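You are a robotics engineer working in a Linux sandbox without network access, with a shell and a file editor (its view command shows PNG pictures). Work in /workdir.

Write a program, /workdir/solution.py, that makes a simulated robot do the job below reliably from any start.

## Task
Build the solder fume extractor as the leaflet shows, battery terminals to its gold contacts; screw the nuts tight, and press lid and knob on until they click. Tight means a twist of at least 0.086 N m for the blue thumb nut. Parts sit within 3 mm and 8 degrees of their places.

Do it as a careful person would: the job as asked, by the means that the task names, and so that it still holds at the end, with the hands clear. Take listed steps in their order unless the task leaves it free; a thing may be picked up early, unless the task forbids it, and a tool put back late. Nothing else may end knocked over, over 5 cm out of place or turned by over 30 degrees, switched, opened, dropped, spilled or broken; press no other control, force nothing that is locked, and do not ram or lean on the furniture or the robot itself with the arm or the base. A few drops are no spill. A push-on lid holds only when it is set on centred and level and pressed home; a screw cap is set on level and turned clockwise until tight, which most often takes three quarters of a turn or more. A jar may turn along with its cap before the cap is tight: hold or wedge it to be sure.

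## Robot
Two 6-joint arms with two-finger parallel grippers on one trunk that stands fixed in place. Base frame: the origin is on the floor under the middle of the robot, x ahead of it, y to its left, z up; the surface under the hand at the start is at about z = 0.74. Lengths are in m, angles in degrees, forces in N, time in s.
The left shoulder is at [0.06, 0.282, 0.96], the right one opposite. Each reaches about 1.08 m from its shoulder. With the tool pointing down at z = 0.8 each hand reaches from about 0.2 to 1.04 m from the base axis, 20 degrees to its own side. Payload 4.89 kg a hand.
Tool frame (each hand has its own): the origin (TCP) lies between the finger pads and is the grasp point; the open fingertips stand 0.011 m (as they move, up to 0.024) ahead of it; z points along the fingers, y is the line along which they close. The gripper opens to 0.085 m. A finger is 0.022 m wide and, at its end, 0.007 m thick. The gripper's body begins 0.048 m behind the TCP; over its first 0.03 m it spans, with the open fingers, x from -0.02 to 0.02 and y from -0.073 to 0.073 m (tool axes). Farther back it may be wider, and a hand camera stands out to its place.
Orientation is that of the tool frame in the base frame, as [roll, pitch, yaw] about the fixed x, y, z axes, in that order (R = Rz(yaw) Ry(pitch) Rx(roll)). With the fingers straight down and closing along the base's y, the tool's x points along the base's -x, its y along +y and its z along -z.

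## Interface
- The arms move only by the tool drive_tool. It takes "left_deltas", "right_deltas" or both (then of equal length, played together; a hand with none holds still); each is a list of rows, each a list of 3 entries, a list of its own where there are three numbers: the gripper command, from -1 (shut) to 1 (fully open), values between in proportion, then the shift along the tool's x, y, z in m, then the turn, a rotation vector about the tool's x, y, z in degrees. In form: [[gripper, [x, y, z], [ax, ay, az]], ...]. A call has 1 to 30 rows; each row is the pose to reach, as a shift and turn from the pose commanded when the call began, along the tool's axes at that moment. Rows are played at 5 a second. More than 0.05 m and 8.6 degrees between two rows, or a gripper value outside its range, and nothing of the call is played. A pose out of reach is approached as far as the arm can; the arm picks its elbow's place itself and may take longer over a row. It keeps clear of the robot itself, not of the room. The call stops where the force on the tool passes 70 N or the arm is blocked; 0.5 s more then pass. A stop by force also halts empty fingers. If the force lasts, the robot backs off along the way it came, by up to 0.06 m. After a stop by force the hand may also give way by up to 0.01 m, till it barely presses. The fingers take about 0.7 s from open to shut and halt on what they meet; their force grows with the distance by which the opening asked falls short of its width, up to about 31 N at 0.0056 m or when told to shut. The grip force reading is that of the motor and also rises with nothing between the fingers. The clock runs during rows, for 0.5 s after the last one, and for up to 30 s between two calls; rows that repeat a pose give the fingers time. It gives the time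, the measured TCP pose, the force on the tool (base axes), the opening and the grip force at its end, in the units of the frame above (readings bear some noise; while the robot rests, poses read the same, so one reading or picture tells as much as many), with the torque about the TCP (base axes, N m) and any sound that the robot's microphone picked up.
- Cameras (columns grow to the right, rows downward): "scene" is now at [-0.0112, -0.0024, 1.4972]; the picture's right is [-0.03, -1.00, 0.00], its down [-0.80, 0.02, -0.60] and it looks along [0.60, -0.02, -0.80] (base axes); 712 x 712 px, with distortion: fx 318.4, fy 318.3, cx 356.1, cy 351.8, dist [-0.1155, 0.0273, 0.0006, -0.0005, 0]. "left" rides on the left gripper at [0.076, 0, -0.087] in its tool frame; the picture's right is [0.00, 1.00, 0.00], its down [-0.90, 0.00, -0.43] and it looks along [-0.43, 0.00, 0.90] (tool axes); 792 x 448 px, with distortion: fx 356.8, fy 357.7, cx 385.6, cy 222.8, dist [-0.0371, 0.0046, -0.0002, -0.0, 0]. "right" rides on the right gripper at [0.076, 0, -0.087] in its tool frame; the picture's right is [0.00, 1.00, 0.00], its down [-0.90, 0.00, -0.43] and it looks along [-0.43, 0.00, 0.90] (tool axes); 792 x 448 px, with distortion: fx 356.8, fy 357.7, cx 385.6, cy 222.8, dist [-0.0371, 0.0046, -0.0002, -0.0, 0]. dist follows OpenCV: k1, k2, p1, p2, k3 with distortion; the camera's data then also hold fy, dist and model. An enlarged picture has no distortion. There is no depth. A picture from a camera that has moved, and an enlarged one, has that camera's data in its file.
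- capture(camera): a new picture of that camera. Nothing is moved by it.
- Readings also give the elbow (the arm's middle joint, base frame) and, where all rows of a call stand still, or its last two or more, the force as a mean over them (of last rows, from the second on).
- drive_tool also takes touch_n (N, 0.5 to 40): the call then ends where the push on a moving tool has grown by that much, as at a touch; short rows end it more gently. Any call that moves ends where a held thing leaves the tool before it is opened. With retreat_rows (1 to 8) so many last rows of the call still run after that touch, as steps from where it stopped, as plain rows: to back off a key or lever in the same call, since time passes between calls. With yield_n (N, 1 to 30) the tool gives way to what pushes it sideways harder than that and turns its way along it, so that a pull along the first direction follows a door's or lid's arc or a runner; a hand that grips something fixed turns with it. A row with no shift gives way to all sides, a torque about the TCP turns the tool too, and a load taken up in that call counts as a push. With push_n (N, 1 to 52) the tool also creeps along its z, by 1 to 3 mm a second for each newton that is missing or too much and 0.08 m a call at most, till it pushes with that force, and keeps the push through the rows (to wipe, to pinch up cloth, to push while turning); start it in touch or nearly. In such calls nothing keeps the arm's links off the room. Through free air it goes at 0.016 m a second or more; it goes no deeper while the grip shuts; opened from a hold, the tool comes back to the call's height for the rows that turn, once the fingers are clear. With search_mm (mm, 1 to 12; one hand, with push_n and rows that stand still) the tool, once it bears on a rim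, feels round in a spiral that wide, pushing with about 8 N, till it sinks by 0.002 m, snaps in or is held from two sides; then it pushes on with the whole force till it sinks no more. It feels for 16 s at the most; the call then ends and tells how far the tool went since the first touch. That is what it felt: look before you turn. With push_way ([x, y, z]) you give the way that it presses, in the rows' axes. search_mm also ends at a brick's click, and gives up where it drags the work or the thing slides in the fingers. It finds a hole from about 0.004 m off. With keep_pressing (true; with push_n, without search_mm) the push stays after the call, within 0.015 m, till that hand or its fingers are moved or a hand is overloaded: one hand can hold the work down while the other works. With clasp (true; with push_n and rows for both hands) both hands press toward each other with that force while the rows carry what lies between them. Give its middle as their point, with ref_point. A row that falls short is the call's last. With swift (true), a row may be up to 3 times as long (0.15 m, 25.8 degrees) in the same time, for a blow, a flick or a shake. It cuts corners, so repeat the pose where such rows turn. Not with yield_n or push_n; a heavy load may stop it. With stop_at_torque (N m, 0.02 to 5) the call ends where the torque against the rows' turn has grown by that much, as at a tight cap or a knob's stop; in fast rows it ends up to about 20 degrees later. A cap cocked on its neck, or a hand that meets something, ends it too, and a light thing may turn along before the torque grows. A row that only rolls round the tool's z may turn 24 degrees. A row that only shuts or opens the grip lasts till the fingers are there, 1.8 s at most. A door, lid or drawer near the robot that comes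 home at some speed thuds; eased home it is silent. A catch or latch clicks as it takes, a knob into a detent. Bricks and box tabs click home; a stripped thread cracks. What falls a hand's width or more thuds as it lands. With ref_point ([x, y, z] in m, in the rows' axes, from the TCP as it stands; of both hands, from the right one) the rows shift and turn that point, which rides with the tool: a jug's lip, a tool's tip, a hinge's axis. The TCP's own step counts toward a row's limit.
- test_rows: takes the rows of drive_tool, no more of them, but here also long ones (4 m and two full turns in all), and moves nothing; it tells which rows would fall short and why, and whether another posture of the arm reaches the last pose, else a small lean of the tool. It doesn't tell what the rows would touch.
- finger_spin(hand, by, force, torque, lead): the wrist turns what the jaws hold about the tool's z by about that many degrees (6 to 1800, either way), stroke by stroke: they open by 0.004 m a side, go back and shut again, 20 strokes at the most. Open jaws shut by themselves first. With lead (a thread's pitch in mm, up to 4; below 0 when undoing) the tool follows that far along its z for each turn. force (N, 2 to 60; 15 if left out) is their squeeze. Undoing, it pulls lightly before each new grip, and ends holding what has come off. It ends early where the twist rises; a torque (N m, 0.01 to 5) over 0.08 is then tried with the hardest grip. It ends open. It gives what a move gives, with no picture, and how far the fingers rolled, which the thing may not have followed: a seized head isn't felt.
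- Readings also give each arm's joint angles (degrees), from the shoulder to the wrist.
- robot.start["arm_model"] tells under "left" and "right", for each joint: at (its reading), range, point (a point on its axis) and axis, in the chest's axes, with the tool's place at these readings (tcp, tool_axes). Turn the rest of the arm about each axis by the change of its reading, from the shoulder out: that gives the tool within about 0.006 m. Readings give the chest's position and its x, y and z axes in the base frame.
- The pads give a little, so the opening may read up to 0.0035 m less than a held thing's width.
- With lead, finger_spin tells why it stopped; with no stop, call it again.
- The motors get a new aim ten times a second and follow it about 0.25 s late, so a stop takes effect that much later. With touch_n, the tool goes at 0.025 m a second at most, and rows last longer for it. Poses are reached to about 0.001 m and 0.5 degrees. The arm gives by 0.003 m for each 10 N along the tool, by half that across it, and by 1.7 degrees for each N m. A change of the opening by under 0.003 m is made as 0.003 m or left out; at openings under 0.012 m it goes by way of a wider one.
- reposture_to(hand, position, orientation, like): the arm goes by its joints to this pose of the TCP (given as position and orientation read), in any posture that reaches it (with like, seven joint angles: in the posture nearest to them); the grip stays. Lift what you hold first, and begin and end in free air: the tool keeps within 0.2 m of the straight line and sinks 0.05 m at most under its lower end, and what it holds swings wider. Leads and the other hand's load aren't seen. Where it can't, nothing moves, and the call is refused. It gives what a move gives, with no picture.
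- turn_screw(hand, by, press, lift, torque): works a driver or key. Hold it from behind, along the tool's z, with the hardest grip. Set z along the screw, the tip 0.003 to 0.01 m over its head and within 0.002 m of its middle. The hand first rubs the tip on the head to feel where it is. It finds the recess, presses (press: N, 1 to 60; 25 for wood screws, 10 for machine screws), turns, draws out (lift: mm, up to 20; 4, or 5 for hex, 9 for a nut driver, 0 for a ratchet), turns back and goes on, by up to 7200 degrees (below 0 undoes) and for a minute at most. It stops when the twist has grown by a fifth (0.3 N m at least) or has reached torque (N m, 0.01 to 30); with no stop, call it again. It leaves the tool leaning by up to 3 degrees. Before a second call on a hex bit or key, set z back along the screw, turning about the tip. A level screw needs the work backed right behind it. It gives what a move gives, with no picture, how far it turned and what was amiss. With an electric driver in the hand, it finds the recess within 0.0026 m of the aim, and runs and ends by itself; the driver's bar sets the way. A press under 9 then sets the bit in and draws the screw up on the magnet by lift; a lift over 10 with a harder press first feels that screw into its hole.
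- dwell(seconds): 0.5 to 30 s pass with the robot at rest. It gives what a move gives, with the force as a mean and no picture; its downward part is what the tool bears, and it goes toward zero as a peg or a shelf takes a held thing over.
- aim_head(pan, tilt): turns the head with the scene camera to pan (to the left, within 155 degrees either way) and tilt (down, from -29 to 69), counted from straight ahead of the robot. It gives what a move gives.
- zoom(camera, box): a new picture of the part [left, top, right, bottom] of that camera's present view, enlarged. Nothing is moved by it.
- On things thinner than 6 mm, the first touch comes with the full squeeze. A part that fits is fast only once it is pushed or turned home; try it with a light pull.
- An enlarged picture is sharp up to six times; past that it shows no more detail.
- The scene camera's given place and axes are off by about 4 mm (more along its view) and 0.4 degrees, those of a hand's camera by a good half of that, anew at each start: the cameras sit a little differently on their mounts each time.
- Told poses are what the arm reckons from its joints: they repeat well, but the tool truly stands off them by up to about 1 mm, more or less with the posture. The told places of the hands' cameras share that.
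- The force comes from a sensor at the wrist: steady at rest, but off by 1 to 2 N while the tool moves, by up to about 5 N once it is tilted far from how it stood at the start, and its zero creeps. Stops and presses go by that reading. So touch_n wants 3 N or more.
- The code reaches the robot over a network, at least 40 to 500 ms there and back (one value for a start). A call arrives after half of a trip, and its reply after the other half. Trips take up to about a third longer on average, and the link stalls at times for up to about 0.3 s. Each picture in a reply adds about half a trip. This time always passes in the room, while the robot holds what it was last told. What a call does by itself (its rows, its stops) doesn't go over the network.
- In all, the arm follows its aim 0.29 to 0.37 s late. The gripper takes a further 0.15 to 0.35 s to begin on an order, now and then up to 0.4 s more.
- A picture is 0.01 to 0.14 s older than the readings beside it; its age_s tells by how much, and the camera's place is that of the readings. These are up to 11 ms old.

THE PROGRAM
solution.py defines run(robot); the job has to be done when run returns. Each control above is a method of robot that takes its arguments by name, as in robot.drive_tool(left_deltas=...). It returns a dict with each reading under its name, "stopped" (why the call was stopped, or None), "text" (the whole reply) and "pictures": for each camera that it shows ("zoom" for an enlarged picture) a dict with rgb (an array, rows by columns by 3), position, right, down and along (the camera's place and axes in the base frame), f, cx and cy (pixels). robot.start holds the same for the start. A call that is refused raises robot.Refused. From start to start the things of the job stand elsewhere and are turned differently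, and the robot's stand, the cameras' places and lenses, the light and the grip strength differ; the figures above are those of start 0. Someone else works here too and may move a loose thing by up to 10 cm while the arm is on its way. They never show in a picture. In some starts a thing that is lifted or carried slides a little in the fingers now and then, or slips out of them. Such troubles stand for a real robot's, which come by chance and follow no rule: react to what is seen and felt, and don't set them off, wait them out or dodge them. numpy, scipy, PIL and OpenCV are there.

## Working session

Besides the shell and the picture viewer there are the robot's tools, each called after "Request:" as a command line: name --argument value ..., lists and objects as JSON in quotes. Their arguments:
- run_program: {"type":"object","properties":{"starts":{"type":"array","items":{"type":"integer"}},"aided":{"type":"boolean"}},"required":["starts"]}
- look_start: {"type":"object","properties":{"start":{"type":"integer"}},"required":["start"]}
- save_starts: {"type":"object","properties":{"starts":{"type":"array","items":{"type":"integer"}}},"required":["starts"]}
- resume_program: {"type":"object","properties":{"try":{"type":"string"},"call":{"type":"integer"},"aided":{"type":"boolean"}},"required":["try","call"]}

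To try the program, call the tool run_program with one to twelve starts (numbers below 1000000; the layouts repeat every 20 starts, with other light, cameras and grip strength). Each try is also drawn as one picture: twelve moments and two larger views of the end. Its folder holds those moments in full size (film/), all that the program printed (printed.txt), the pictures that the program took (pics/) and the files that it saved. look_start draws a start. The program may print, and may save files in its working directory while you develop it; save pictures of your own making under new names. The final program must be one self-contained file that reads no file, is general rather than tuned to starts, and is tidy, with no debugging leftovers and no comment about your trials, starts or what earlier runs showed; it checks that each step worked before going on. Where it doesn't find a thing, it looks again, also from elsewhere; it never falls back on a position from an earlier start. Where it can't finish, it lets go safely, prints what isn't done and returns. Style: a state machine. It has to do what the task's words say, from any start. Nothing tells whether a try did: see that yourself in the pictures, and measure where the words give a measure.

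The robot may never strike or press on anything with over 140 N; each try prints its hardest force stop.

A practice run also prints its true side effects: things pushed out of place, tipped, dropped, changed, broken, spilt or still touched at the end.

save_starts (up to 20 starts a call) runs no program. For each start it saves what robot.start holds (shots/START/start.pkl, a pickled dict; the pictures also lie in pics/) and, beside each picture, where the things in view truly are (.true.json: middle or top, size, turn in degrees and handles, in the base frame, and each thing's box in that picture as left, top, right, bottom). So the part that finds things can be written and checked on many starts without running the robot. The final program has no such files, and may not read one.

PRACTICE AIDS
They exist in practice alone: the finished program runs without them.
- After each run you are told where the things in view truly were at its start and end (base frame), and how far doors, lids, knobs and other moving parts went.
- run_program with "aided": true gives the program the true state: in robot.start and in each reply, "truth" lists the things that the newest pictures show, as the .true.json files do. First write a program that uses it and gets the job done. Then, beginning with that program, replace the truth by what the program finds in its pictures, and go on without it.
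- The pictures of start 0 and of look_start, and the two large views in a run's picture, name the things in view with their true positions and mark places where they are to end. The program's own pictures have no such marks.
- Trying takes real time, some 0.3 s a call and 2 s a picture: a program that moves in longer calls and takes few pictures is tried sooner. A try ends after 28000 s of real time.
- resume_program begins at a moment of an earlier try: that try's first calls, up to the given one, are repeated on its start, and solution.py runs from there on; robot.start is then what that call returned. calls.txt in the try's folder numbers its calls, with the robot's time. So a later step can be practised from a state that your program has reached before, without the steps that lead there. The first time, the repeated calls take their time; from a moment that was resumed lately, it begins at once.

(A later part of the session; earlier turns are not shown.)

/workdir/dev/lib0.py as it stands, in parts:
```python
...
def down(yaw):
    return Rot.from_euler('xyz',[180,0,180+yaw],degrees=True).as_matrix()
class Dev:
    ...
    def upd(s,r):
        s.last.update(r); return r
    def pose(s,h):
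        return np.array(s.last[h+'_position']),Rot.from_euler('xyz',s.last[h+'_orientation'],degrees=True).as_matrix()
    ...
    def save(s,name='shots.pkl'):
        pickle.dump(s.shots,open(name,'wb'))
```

```bash
cd /workdir; ls runs/003_start0 runs/003_start0/pics | head -30; ls; head -50 runs/003_start0/printed.txt | cut -c1-900; head -12 runs/003_start0/calls.txt
```

```text
runs/003_start0:
calls.txt
film
film.png
pics
printed.txt
shots.pkl
solution.py

runs/003_start0/pics:
000_left.json
000_left.png
000_right.json
000_right.png
000_scene.json
000_scene.png
003_zoom.json
003_zoom.png
004_zoom.json
004_zoom.png
005_zoom.json
005_zoom.png
008_zoom.json
008_zoom.png
009_zoom.json
009_zoom.png
010_zoom.json
010_zoom.png
012_zoom.json
012_zoom.png
dev
pics
runs
shots
solution.py
start0
time: 3.0
left_position: [0.5434, -0.0402, 0.9821]
left_orientation: [180.0, 0.0, 180.0]
left_contact_force: [0.8, 0.5, 0.4]
left_mean force: [0.75, -0.44, 0.39]
left_ft_torque: [-0.05, 0.11, 0.03]
left_opening: 0.0852
left_grip_force: 0.0
left_joint angles: [32.0, 25.2, 0.0, 82.8, 107.9, 90.0, 32.0]
left_elbow: [0.21, 0.3182, 1.3449]
right_position: [0.6205, -0.2362, 1.019]
right_orientation: [-180.0, 0.0, 180.0]
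right_contact_force: [0.1, -0.1, -0.2]
right_mean force: [0.09, -0.07, -0.14]
right_ft_torque: [0.01, 0.01, 0.0]
right_opening: 0.0852
right_grip_force: 0.0
right_joint angles: [5.0, 13.4, 0.0, 93.2, 106.6, 90.0, 5.0]
right_elbow: [0.158, -0.4042, 1.3731]
left joints allow a turn about the tool's z of: [200.0, -140.0]
chest position: [-0.0002, 0.0001, 0.9599]
chest axes: [[1.0, 0.0, 0.0], [0.0, 1.0, 0.0], [0.0, 0.0, 1.0]]
head pan, tilt: [-1.8, 53.0]
dict_keys(['stopped', 'text', 'time', 'left_position', 'left_orientation', 'left_contact_force', 'left_mean force', 'left_ft_torque', 'left_opening', 'left_grip_force', 'left_joint angles', 'left_elbow', 'right_position', 'right_orientation', 'right_contact_force', 'right_mean force', 'right_ft_torque', 'right_opening', 'right_grip_force', 'right_joint angles', 'right_elbow', "left joints allow a turn about the tool's z of", 'chest position', 'chest axes', 'head pan, tilt', 'truth', 'pictures']) [] 1.6088900566101074
[32.0, 25.2, 0.0, 82.8, 108.0, 90.0, 32.0] None
0 base [195, 81, 575, 295] (447, 792, 3) 731.9 397.3 296.0 [ 0.5434 -0.0401  0.9821]
1 base_studs [305, 88, 526, 213] (447, 792, 3) 1265.0 288.1 481.7 [ 0.5434 -0.0401  0.9821]
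2 base_bay [273, 165, 445, 262] (447, 792, 3) 1636.9 518.7 266.2 [ 0.5434 -0.0401  0.9821]
[30.6, 27.8, 0.0, 84.6, 112.2, 89.9, -6.5] None
3 base [166, 65, 605, 313] (447, 792, 3) 630.6 396.1 284.6 [ 0.5594 -0.032   0.9442]
4 base_studs [255, 60, 516, 207] (447, 792, 3) 1069.3 396.1 493.4 [ 0.5594 -0.032   0.9442]
5 base_bay [289, 172, 482, 281] (447, 792, 3) 1458.8 396.5 208.3 [ 0.5594 -0.032   0.9442]
[31.9, 29.5, 0.0, 82.0, 111.7, 90.1, 85.0] None
6 base [166, 63, 606, 311] (447, 792, 3) 629.0 395.2 288.0 [ 0.5626 -0.0498  0.944 ]
7 base_studs [319, 118, 563, 256] (447, 792, 3) 1145.8 215.1 339.7 [ 0.5626 -0.0498  0.944 ]
8 base_bay [231, 120, 437, 236] (447, 792, 3) 1360.5 595.2 395.5 [ 0.5626 -0.0498  0.944 ]
[30.5, 29.3, 0.0, 82.4, 111.9, 89.7, 175.4] None
9 base [163, 45, 611, 298] (447, 792, 3) 616.4 393.3 314.3 [ 0.5711 -0.0381  0.944 ]
10 base_studs [268, 157, 502, 289] (447, 792, 3) 1201.2 398.0 222.7 [ 0.5711 -0.0381  0.944 ]
11 base_bay [277, 46, 500, 172] (447, 792, 3) 1247.6 385.5 624.4 [ 0.5711 -0.0381  0.944 ]
[30.4, 29.2, 0.0, 82.5, 112.0, 89.7, 175.3] None
12 base [164, 44, 613, 298] (447, 792, 3) 615.0 390.6 315.0 [ 0.5713 -0.0371  0.9441]
13 base_studs [270, 156, 503, 288] (447, 792, 3) 1204.8 392.8 226.1 [ 0.5713 -0.0371  0.9441]
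14 base_bay [278, 45, 502, 171] (447, 792, 3) 1246.1 380.2 627.4 [ 0.5713 -0.0371  0.9441]
15 fan duct [255, 50, 517, 199] (447, 792, 3) 1057.5 394.6 517.5 [0.5879 0.239  0.8691]
16 fan duct [258, 198, 511, 341] (447, 792, 3) 1107.4 399.4 77.4 [0.5471 0.2726 0.8415]
17 extractor fan [254, 51, 517, 200] (447, 792, 3) 1057.5 396.1 514.4 [0.5879 0.1443 0.8641]
18 extractor fan [256, 198, 510, 342] (447, 792, 3) 1101.5 404.0 76.5 [0.5478 0.1783 0.837 ]
19 finger guard [255, 50, 516, 197] (447, 792, 3) 1068.6 396.1 523.5 [0.6923 0.2387 0.8602]
20 finger guard [258, 197, 512, 341] (447, 792, 3) 1101.5 397.8 79.8 [0.6508 0.2718 0.8307]
1 3.0 s drive_tool
2 4.3 s drive_tool
3 4.4 s zoom
4 4.5 s zoom
5 4.5 s zoom
6 6.7 s drive_tool
7 6.8 s zoom
8 6.8 s zoom
9 6.9 s zoom
10 10.5 s drive_tool
11 10.5 s zoom
12 10.6 s zoom
```

```bash
cd /workdir; df -h . | tail -1; cat > dev/mont.py <<'EOF'
import sys,pickle,numpy as np
from PIL import Image, ImageDraw
def montage(ims,out,cols=2,gamma=1.0,labels=None,scale=1.0):
    ims=[Image.fromarray((255*(np.asarray(i)/255.)**gamma).astype(np.uint8)) for i in ims]
    if scale!=1: ims=[i.resize((int(i.width*scale),int(i.height*scale)),Image.LANCZOS) for i in ims]
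    w=max(i.width for i in ims);h=max(i.height for i in ims)
    W=Image.new('RGB',(w*cols,h*((len(ims)+cols-1)//cols)))
    for k,i in enumerate(ims):
        if labels: ImageDraw.Draw(i).text((4,4),str(labels[k]),fill=(255,255,0))
        W.paste(i,((k%cols)*w,(k//cols)*h))
    W.save(out)
if __name__=='__main__':
    S=pickle.load(open(sys.argv[1],'rb')); idx=[int(a) for a in sys.argv[3:]]
    montage([S[i]['pic']['rgb'] for i in idx],sys.argv[2],gamma=0.75,labels=[f"{i} {S[i]['tag']}" for i in idx])
EOF
python3 dev/mont.py runs/003_start0/shots.pkl dev/v/a.png 3 4 5 6 7 8; python3 dev/mont.py runs/003_start0/shots.pkl dev/v/b.png 15 16 17 18 19 20 21 22;  python3 dev/mont.py runs/003_start0/shots.pkl dev/v/c.png 23 24 26 27 29 31 32 33
```

```text
/dev/vda        252G  1.5G   80G   2% /
```

View /workdir/dev/v/a.png

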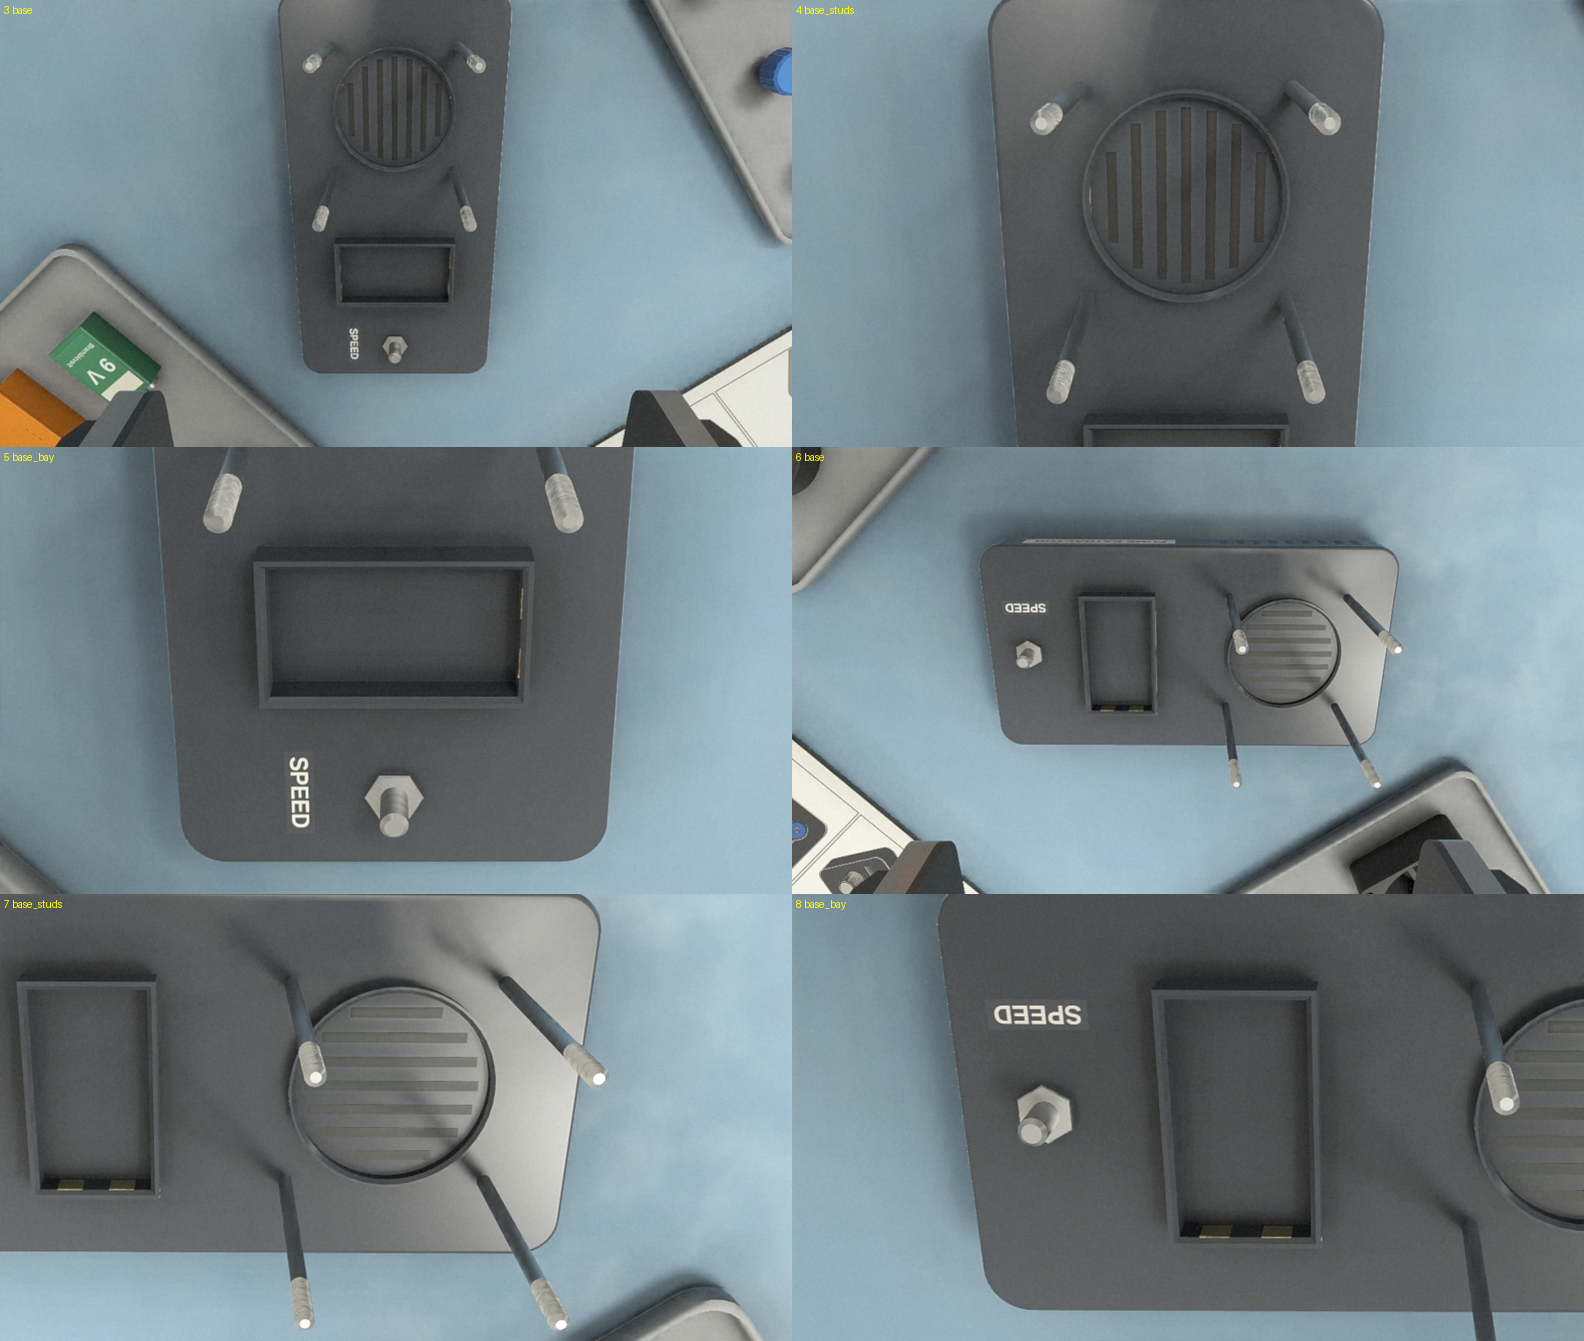

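View /workdir/dev/v/b.png

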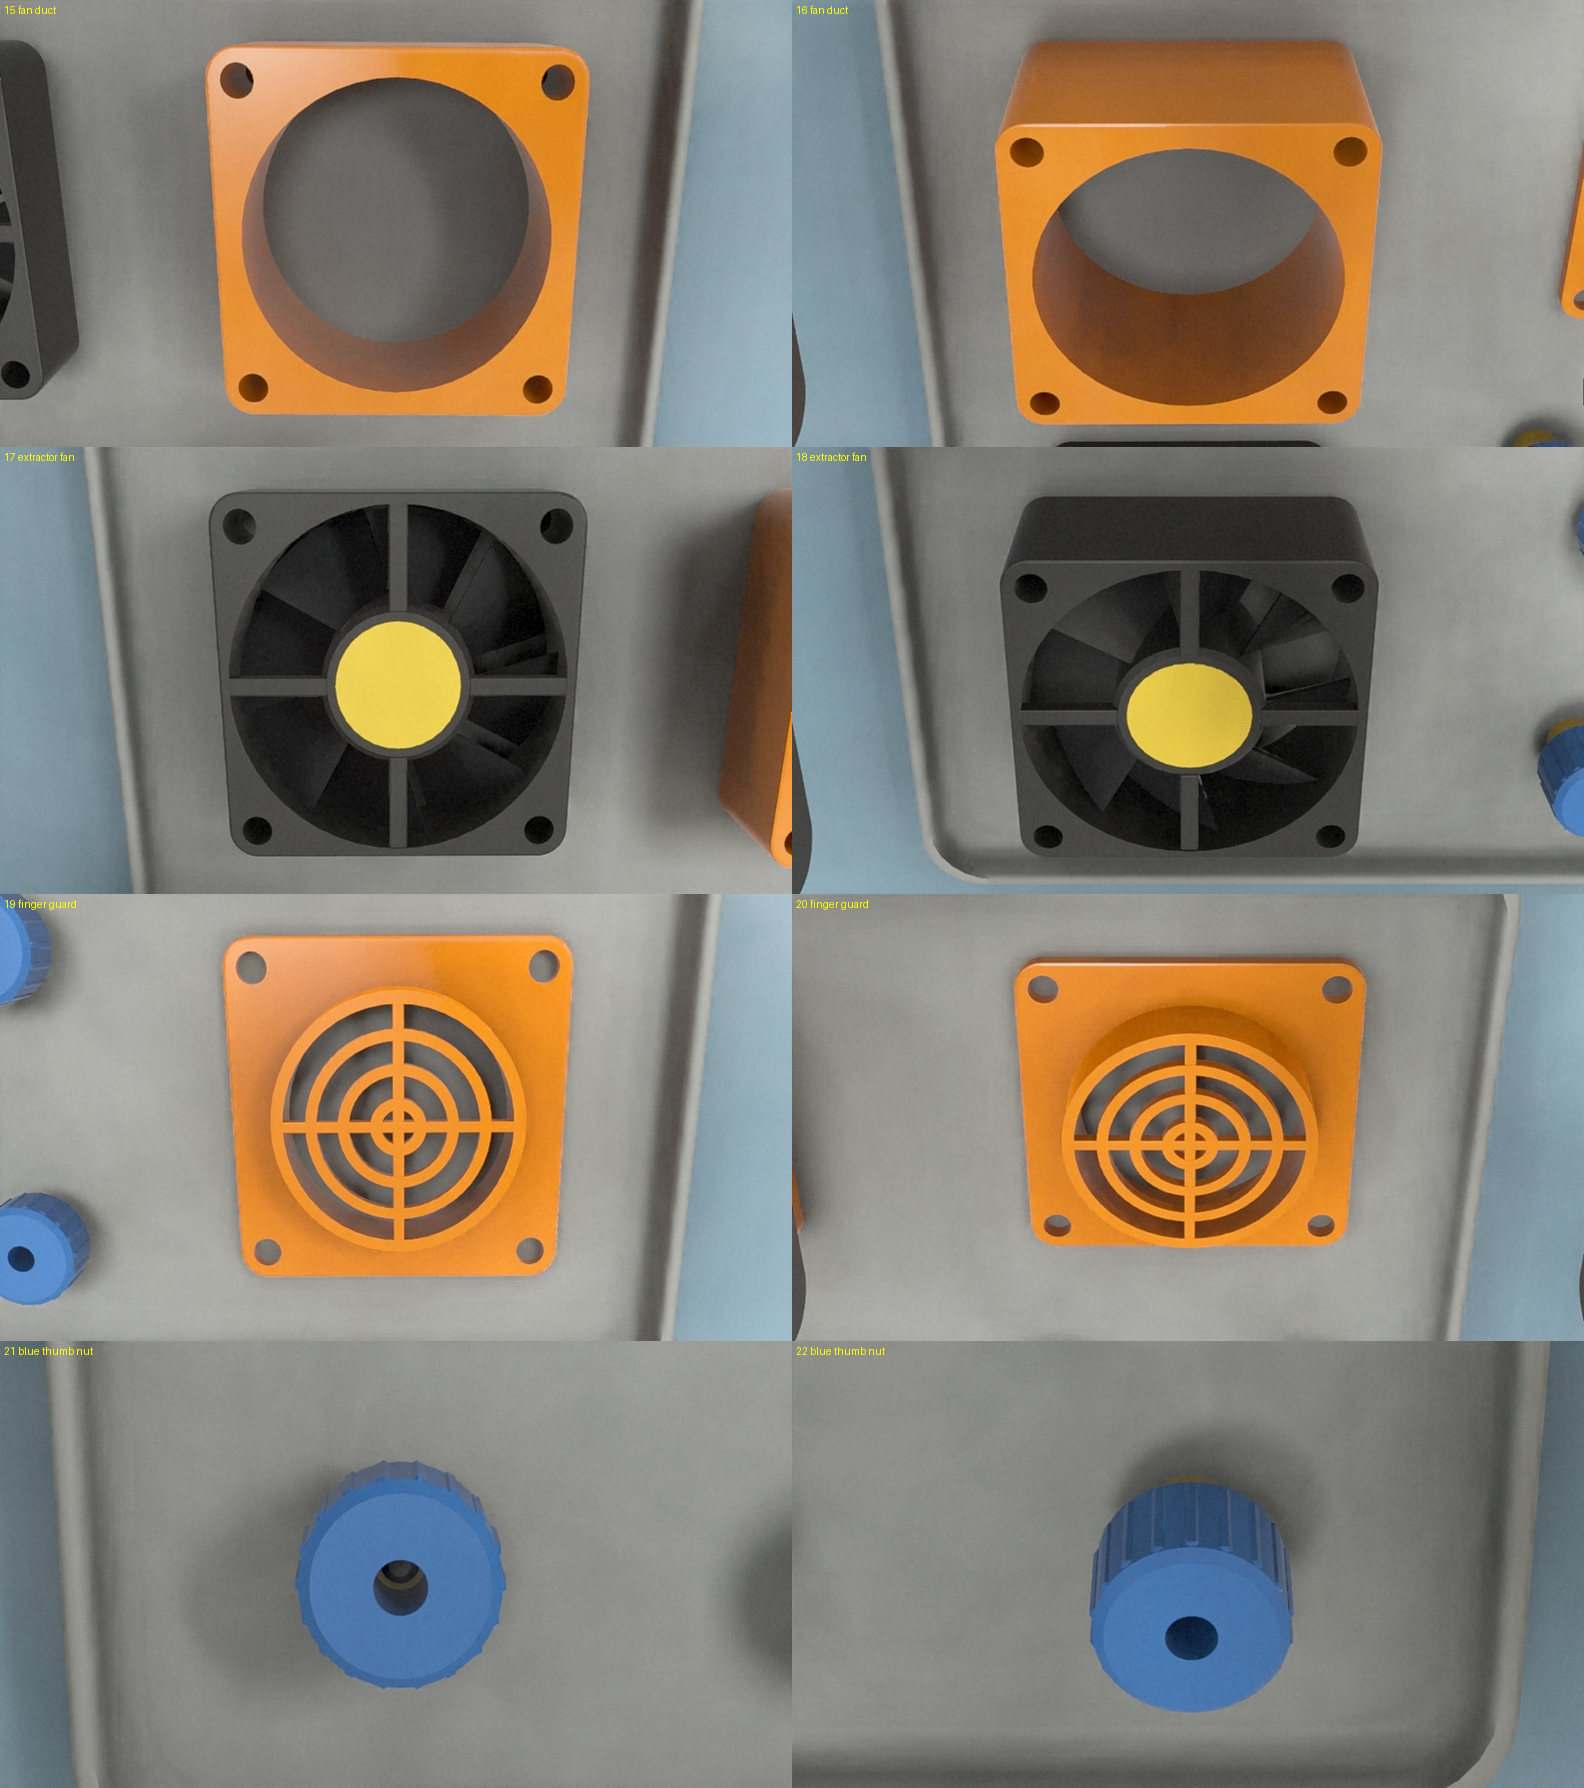

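View /workdir/dev/v/c.png

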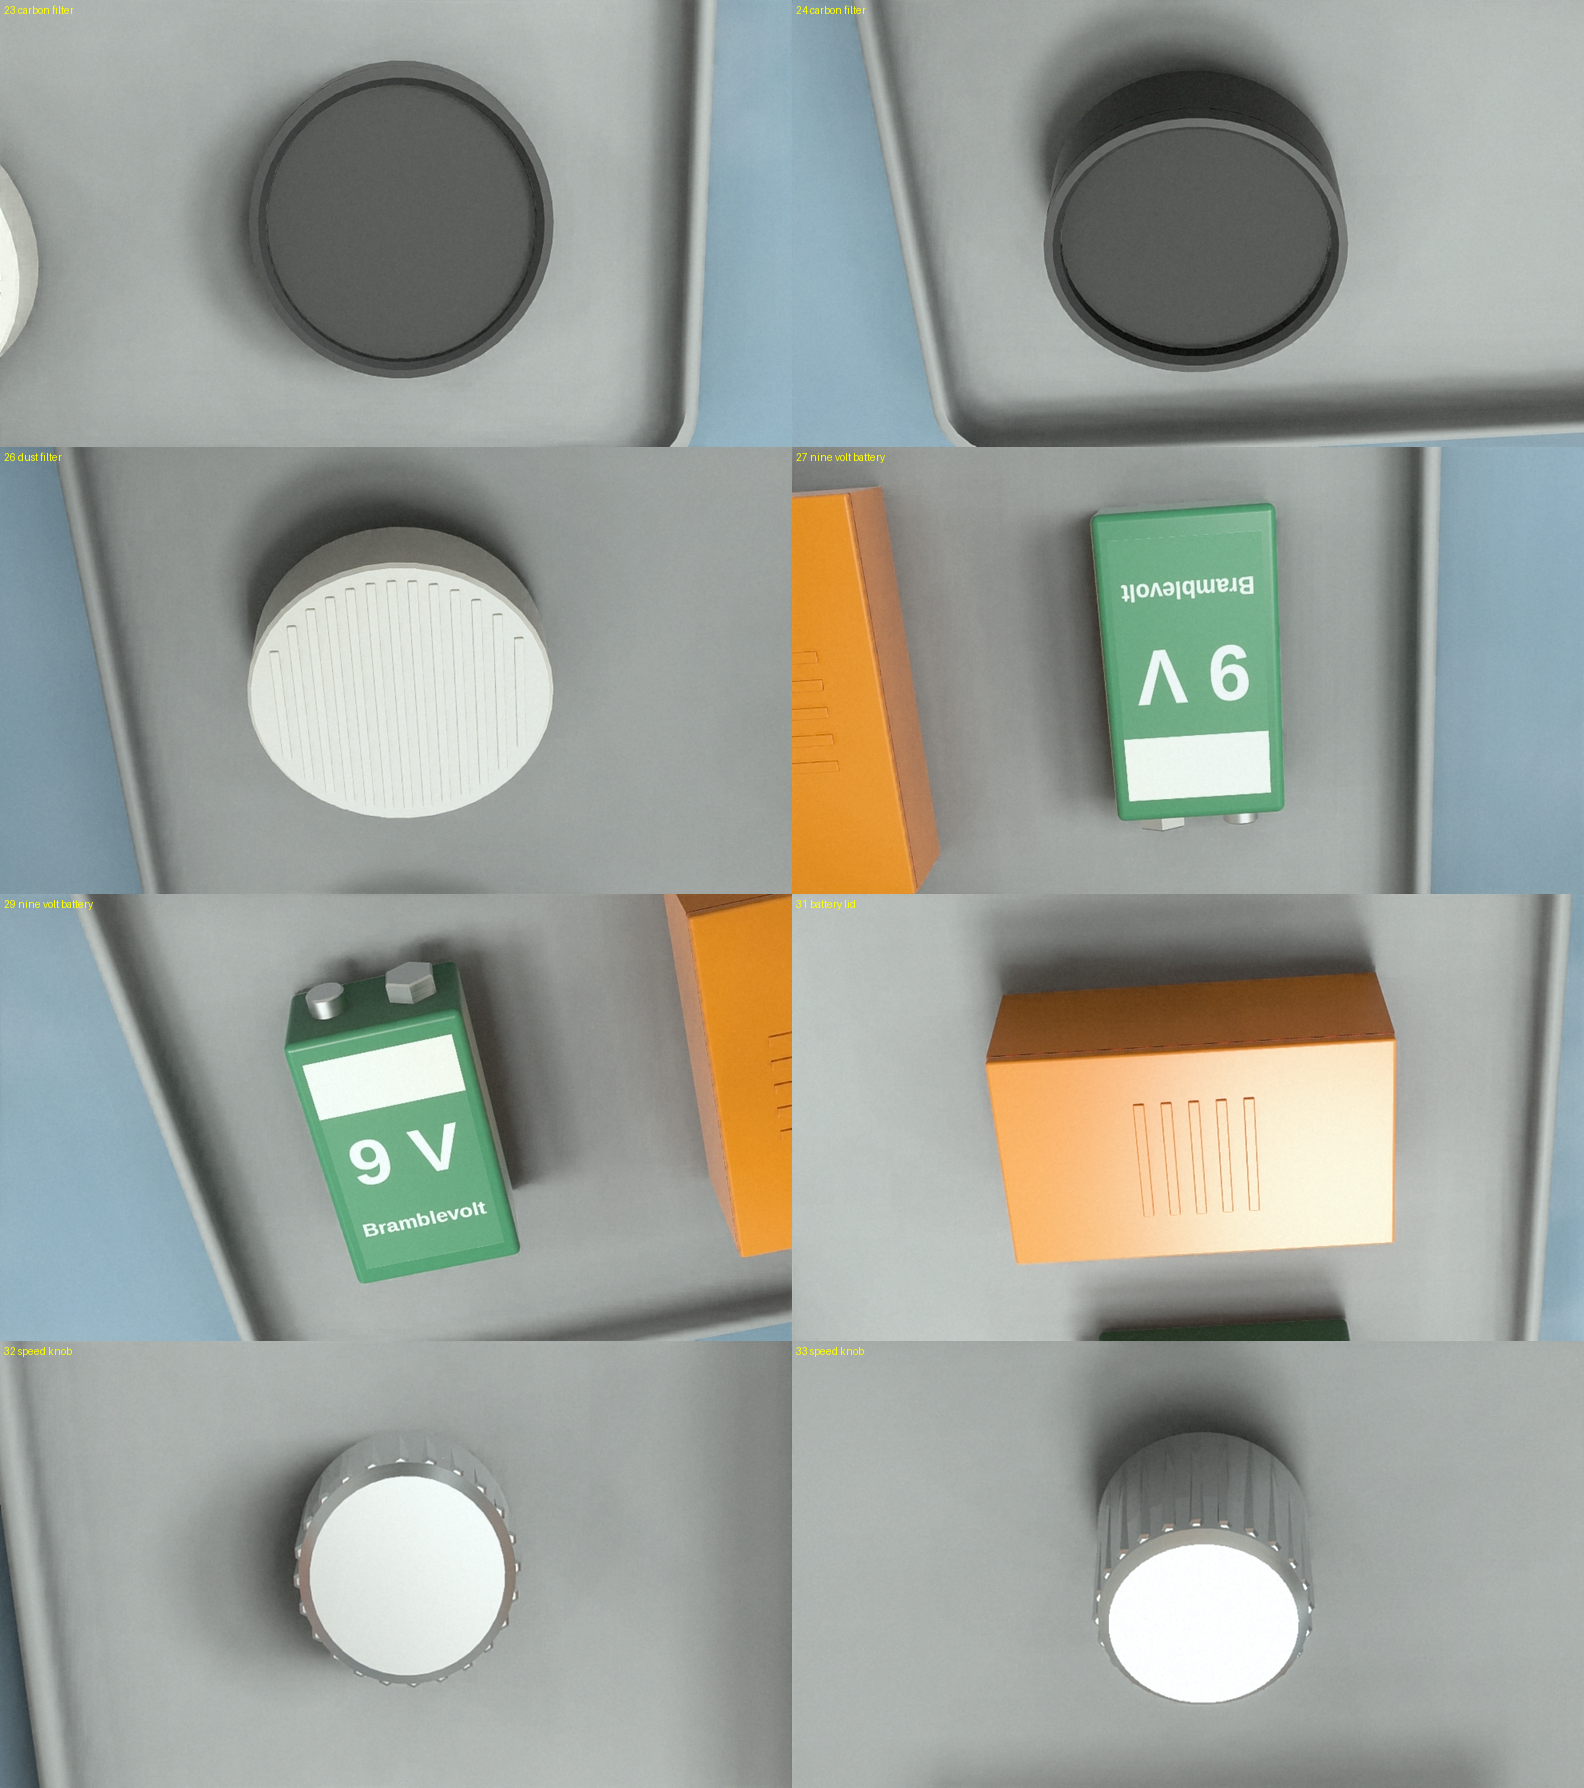

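```bash
cd /workdir; cat dev/lib0.py > solution.py; cat >> solution.py <<'EOF'
def run(robot):
    D=Dev(robot)
    h='left'
    t0=time.time()
    pc,Rc=D.pose(h)
    def mv(p,R,hold=0,n=None,g=1.0):
        nonlocal pc,Rc
        d=Rc.T@(np.array(p)-pc); w=Rot.from_matrix(Rc.T@R).as_rotvec(degrees=True)
        n=n or int(max(1,np.ceil(np.linalg.norm(d)/0.04),np.ceil(np.linalg.norm(w)/8)))
        rows=[[g,list(d*(i/n)),list(w*(i/n))] for i in range(1,n+1)]
        rows+=[rows[-1]]*hold
        r=D.upd(robot.drive_tool(left_deltas=rows)); pc,Rc=np.array(p,float),R
        rep('mv n=%d'%n)
    def rep(tag):
        p,R=D.pose(h)
        print('%-10s t=%.1f'%(tag,D.last['time']),np.round((p-pc)*1000,1),np.round(Rot.from_matrix(R@Rc.T).as_rotvec(degrees=True),2),D.last[h+'_contact_force'],D.last[h+'_ft_torque'],D.last[h+'_opening'])
    def dw():
        D.upd(robot.dwell(seconds=0.5)); rep('dwell')
    mv([0.55,0.1,0.95],down(0)); dw(); dw()
    mv([0.55,0.0,0.92],down(40),2); dw(); dw()
    for i in range(4):
        mv(pc+[0.0003,0,0],Rc)
    for i in range(4):
        mv(pc+[0,-0.0003,0],Rc)
    for i in range(4):
        mv(pc+[-0.0003,0.0003,0],Rc)
    mv(pc+[0,0,0.06],Rc); dw()
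    for i in range(6):
        mv(pc+[0,0,-0.01],Rc)
    dw()
    mv(pc,down(-40)); dw(); dw()
    mv(pc,down(-40.3)); mv(pc,down(-40.6)); mv(pc,down(-40.3));mv(pc,down(-40.0))
    mv([0.65,0.25,0.92],down(0),0);dw();dw()
    for g in (0.5,0.0,-0.5,-0.8,-1,0.2):
        mv(pc,Rc,g=g); dw()
    print(time.time()-t0)
    print(D.last['text'])
EOF
```

```text
(no output)
```

Request:
run_program --starts '[0,1]'

```text
start 0: the program ran to its end; ended at 57 s after 49 calls; force stops 0; side effects: none; picture: runs/004_start0/film.png
truly, at the start (base frame, m): extractor base middle [0.57, -0.04, 0.787], turned -37.0 degrees; carbon filter middle [0.657, -0.213, 0.752], turned -86.0 degrees; dust filter middle [0.662, -0.295, 0.751], turned -86.0 degrees; fan duct middle [0.547, 0.239, 0.76], turned -90.0 degrees; extractor fan middle [0.547, 0.145, 0.756], turned -90.0 degrees; finger guard middle [0.651, 0.239, 0.75], turned -90.0 degrees; nine volt battery middle [0.55, -0.21, 0.752], turned -86.0 degrees; battery lid middle [0.555, -0.274, 0.754], turned -86.0 degrees; speed knob middle [0.559, -0.336, 0.752], turned -86.0 degrees; blue thumb nut middle [0.622, 0.173, 0.754], turned -90.0 degrees; blue thumb nut middle [0.672, 0.173, 0.754], turned -90.0 degrees; blue thumb nut middle [0.622, 0.123, 0.754], turned -90.0 degrees; blue thumb nut middle [0.672, 0.123, 0.754], turned -90.0 degrees; filter parts tray middle [0.602, -0.269, 0.746], turned -86.0 degrees; fan parts tray middle [0.599, 0.192, 0.746], turned -90.0 degrees; orange workshop t-shirt middle [0.609, -0.539, 0.776], its own corners (two of the hem, then the upper outer ends) [[0.613, -0.458, 0.742], [0.632, -0.534, 0.741], [0.511, -0.555, 0.741], [0.682, -0.478, 0.743]],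 the middle of its top edge [0.557, -0.629, 0.742], 17% lying open
truly, at the end (base frame, m): extractor base middle [0.57, -0.04, 0.787], turned -37.0 degrees; carbon filter middle [0.657, -0.213, 0.752], turned -86.0 degrees; dust filter middle [0.662, -0.295, 0.751], turned -86.0 degrees; fan duct middle [0.547, 0.239, 0.76], turned -90.0 degrees; extractor fan middle [0.547, 0.145, 0.756], turned -90.0 degrees; finger guard middle [0.651, 0.239, 0.75], turned -90.0 degrees; nine volt battery middle [0.55, -0.21, 0.752], turned -86.0 degrees; battery lid middle [0.555, -0.274, 0.754], turned -86.0 degrees; speed knob middle [0.559, -0.336, 0.752], turned -86.0 degrees; blue thumb nut middle [0.622, 0.173, 0.754], turned -90.0 degrees; blue thumb nut middle [0.672, 0.173, 0.754], turned -90.0 degrees; blue thumb nut middle [0.622, 0.123, 0.754], turned -90.0 degrees; blue thumb nut middle [0.672, 0.123, 0.754], turned -90.0 degrees; fan parts tray middle [0.599, 0.192, 0.746], turned -90.0 degrees; filter parts tray middle [0.602, -0.269, 0.746], turned -86.0 degrees; fume extractor leaflet middle [0.849, 0.035, 0.873], turned -88.0 degrees
3] [0.13 0.15 0.1 ] [0.0, 0.9, 0.5] [-0.12, -0.01, 0.01] 0.0852
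mv n=1     t=36.7 [ 0.   0.3 -0.3] [ 0.13  0.15 -0.2 ] [0.2, 1.0, 0.5] [-0.14, 0.02, 0.01] 0.0852
mv n=1     t=37.7 [ 0.1  0.4 -0.2] [0.13 0.15 0.  ] [-0.3, 1.1, 0.6] [-0.15, -0.04, 0.01] 0.0852
mv n=7     t=39.8 [-0.1  0.5  0. ] [-0.2 -0.1  0.1] [0.4, 0.2, -0.3] [-0.01, 0.03, 0.02] 0.0852
dwell      t=40.9 [-0.2  0.1  0.1] [ 0.  -0.2  0.2] [0.6, 0.1, 0.0] [-0.02, 0.07, 0.01] 0.0852
dwell      t=41.9 [-0.2  0.1  0.1] [ 0.  -0.2  0.2] [0.8, 0.1, 0.2] [-0.01, 0.1, 0.02] 0.0852
mv n=1     t=43.3 [-0.2  0.1  0.1] [ 0.  -0.2  0.2] [0.5, 0.4, 0.2] [-0.05, 0.06, 0.01] 0.0644
dwell      t=44.3 [-0.2  0.1  0.1] [ 0.  -0.2  0.2] [0.7, 0.1, 0.2] [-0.02, 0.09, 0.02] 0.0644
mv n=1     t=45.6 [-0.2  0.1  0.1] [ 0.  -0.2  0.2] [0.7, 0.4, 0.4] [-0.05, 0.09, 0.02] 0.0423
dwell      t=46.7 [-0.2  0.1  0.1] [ 0.  -0.2  0.2] [0.6, 0.3, 0.3] [-0.04, 0.08, 0.01] 0.0423
mv n=1     t=48.0 [-0.2  0.1  0.1] [ 0.  -0.2  0.2] [0.4, 0.3, 0.0] [-0.04, 0.05, 0.02] 0.0213
dwell      t=49.1 [-0.2  0.1  0.1] [ 0.  -0.2  0.2] [0.7, 0.2, 0.5] [-0.03, 0.1, 0.02] 0.0213
mv n=1     t=50.4 [-0.2  0.1  0.1] [ 0.  -0.2  0.2] [0.3, 0.1, 0.1] [-0.02, 0.03, 0.02] 0.0088
dwell      t=51.5 [-0.2  0.1  0.1] [ 0.  -0.2  0.2] [0.2, 0.3, 0.0] [-0.04, 0.02, 0.02] 0.0088
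mv n=1     t=52.8 [-0.2  0.1  0.1] [ 0.  -0.2  0.2] [0.7, 0.2, 0.3] [-0.03, 0.09, 0.01] 0.0
dwell      t=53.9 [-0.2  0.1  0.1] [ 0.  -0.2  0.2] [0.5, 0.2, 0.1] [-0.03, 0.06, 0.02] 0.0
mv n=1     t=55.6 [-0.2  0.1  0.1] [ 0.  -0.2  0.2] [0.5, 0.1, 0.4] [-0.03, 0.07, 0.02] 0.0512
dwell      t=56.7 [-0.2  0.1  0.1] [ 0.  -0.2  0.2] [0.6, 0.2, 0.3] [-0.03, 0.08, 0.02] 0.0512
25.31175398826599
time: 56.7
left_position: [0.6498, 0.2501, 0.9201]
left_orientation: [180.0, 0.2, -179.8]
left_contact_force: [0.6, 0.2, 0.3]
left_mean force: [0.59, 0.23, 0.29]
left_ft_torque: [-0.03, 0.08, 0.02]
left_opening: 0.0512
left_grip_force: 0.1
left_joint angles: [3.5, 21.7, 0.0, 97.9, 119.8, 90.0, 3.6]
left_elbow: [0.216, 0.4039, 1.3552]
right_position: [0.6205, -0.2362, 1.0189]
right_orientation: [-180.0, 0.0, 180.0]
right_contact_force: [0.2, 0.0, 0.2]
right_mean force: [0.06, -0.07, 0.3]
right_ft_torque: [0.0, 0.05, 0.01]
right_opening: 0.0852
right_grip_force: 0.1
right_joint angles: [5.0, 13.4, 0.0, 93.2, 106.6, 90.0, 5.0]
right_elbow: [0.158, -0.4042, 1.3731]
chest position: [-0.0002, 0.0001, 0.9599]
chest axes: [[1.0, 0.0, 0.0], [0.0, 1.0, 0.0], [0.0, 0.0, 1.0]]
head pan, tilt: [-1.8, 53.0]

start 1: the program ran to its end; ended at 60 s after 49 calls; force stops 0; side effects: none; picture: runs/004_start1/film.png
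truly, at the start (base frame, m): extractor base middle [0.566, -0.036, 0.787], turned 131.0 degrees; carbon filter middle [0.657, -0.2, 0.752], turned -90.0 degrees; dust filter middle [0.657, -0.282, 0.751], turned -90.0 degrees; fan duct middle [0.547, 0.239, 0.76], turned -90.0 degrees; extractor fan middle [0.547, 0.145, 0.756], turned -90.0 degrees; finger guard middle [0.651, 0.239, 0.75], turned -90.0 degrees; nine volt battery middle [0.551, -0.19, 0.752], turned -90.0 degrees; battery lid middle [0.551, -0.254, 0.754], turned -90.0 degrees; speed knob middle [0.551, -0.316, 0.752], turned -90.0 degrees; blue thumb nut middle [0.622, 0.173, 0.754], turned -90.0 degrees; blue thumb nut middle [0.672, 0.173, 0.754], turned -90.0 degrees; blue thumb nut middle [0.622, 0.123, 0.754], turned -90.0 degrees; blue thumb nut middle [0.672, 0.123, 0.754], turned -90.0 degrees; fan parts tray middle [0.599, 0.192, 0.746], turned -90.0 degrees; filter parts tray middle [0.599, -0.252, 0.746], turned -90.0 degrees; fume extractor leaflet middle [0.87, 0.045, 0.873], turned -86.0 degrees
truly, at the end (base frame, m): extractor base middle [0.566, -0.036, 0.787], turned 131.0 degrees; carbon filter middle [0.657, -0.2, 0.752], turned -90.0 degrees; dust filter middle [0.657, -0.282, 0.751], turned -90.0 degrees; fan duct middle [0.547, 0.239, 0.76], turned -90.0 degrees; extractor fan middle [0.547, 0.145, 0.756], turned -90.0 degrees; finger guard middle [0.651, 0.239, 0.75], turned -90.0 degrees; nine volt battery middle [0.551, -0.19, 0.752], turned -90.0 degrees; battery lid middle [0.551, -0.254, 0.754], turned -90.0 degrees; speed knob middle [0.551, -0.316, 0.752], turned -90.0 degrees; blue thumb nut middle [0.622, 0.173, 0.754], turned -90.0 degrees; blue thumb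 nut middle [0.672, 0.173, 0.754], turned -90.0 degrees; blue thumb nut middle [0.622, 0.123, 0.754], turned -90.0 degrees; blue thumb nut middle [0.672, 0.123, 0.754], turned -90.0 degrees; fan parts tray middle [0.599, 0.192, 0.746], turned -90.0 degrees; fume extractor leaflet middle [0.87, 0.045, 0.873], turned -86.0 degrees; filter parts tray middle [0.599, -0.252, 0.746], turned -90.0 degrees
[-0.01  0.14  0.2 ] [-0.4, 0.7, 0.4] [-0.09, -0.06, 0.02] 0.0852
mv n=1     t=38.4 [-0.5 -0.1  0. ] [-0.01  0.14 -0.1 ] [-0.3, 0.7, 0.4] [-0.1, -0.04, 0.03] 0.0852
mv n=1     t=39.4 [-0.5 -0.1  0. ] [-0.01  0.14  0.1 ] [-0.5, 0.4, 0.4] [-0.04, -0.06, 0.02] 0.0852
mv n=7     t=41.6 [ 0.   0.4 -0.3] [-0.1 -0.   0.2] [-0.5, 0.1, -0.4] [-0.01, -0.07, 0.01] 0.0852
dwell      t=42.8 [-0.2  0.  -0.4] [0.1 0.  0.1] [-0.3, -0.1, -0.6] [0.02, -0.04, 0.0] 0.0852
dwell      t=43.9 [-0.2  0.  -0.4] [0.1 0.  0.1] [-0.5, -0.2, -0.6] [0.03, -0.06, 0.0] 0.0852
mv n=1     t=45.3 [-0.1  0.  -0.4] [0.1 0.  0.1] [-0.5, 0.0, -0.2] [0.01, -0.07, 0.0] 0.0644
dwell      t=46.5 [-0.1  0.  -0.4] [0.1 0.  0.1] [-0.6, 0.1, -0.4] [-0.01, -0.08, 0.01] 0.0644
mv n=1     t=48.1 [-0.1  0.  -0.4] [0.1 0.  0.1] [-0.6, -0.2, -0.4] [0.04, -0.08, 0.0] 0.0423
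dwell      t=49.2 [-0.1  0.  -0.4] [0.1 0.  0.1] [-0.6, -0.3, -0.3] [0.04, -0.09, 0.01] 0.0423
mv n=1     t=50.6 [-0.1  0.  -0.4] [0.1 0.  0.1] [-0.7, -0.2, -0.2] [0.02, -0.08, 0.0] 0.0213
dwell      t=51.8 [-0.1  0.  -0.4] [0.1 0.  0.1] [-0.6, 0.0, -0.4] [0.01, -0.08, 0.0] 0.0213
mv n=1     t=53.4 [-0.1  0.  -0.4] [0.1 0.  0.1] [-0.6, -0.3, -0.1] [0.04, -0.08, 0.01] 0.0088
dwell      t=54.5 [-0.1  0.  -0.4] [0.1 0.  0.1] [-0.5, -0.2, -0.1] [0.02, -0.06, 0.0] 0.0088
mv n=1     t=55.9 [-0.1  0.  -0.4] [0.1 0.  0.1] [-0.6, -0.2, -0.3] [0.02, -0.08, 0.0] 0.0
dwell      t=57.0 [-0.1  0.  -0.4] [0.1 0.  0.1] [-0.3, 0.0, -0.4] [0.0, -0.04, 0.01] 0.0
mv n=1     t=58.6 [-0.1  0.  -0.4] [0.1 0.  0.1] [-0.3, -0.2, -0.3] [0.02, -0.04, 0.01] 0.0512
dwell      t=59.8 [-0.1  0.  -0.4] [0.1 0.  0.1] [-0.5, -0.3, -0.3] [0.05, -0.08, 0.01] 0.0512
27.704301357269287
time: 59.8
left_position: [0.6499, 0.25, 0.9196]
left_orientation: [179.9, 0.0, -179.9]
left_contact_force: [-0.5, -0.3, -0.3]
left_mean force: [-0.41, -0.16, -0.4]
left_ft_torque: [0.05, -0.08, 0.01]
left_opening: 0.0512
left_grip_force: 0.0
left_joint angles: [3.5, 21.8, 0.0, 97.6, 119.4, 90.1, 3.7]
left_elbow: [0.2171, 0.4031, 1.3551]
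right_position: [0.5264, -0.1911, 1.0886]
right_orientation: [179.9, 0.0, 180.0]
right_contact_force: [0.3, -0.4, 0.1]
right_mean force: [0.41, -0.18, -0.02]
right_ft_torque: [0.06, 0.05, 0.02]
right_opening: 0.0852
right_grip_force: 0.0
right_joint angles: [11.2, 1.8, 0.0, 96.1, 98.0, 89.9, 11.1]
right_elbow: [0.0719, -0.4109, 1.3851]
chest position: [-0.0001, 0.0, 0.96]
chest axes: [[1.0, 0.0, 0.0], [0.0, 1.0, 0.0], [0.0, 0.0, 1.0]]
head pan, tilt: [6.4, 54.7]
```

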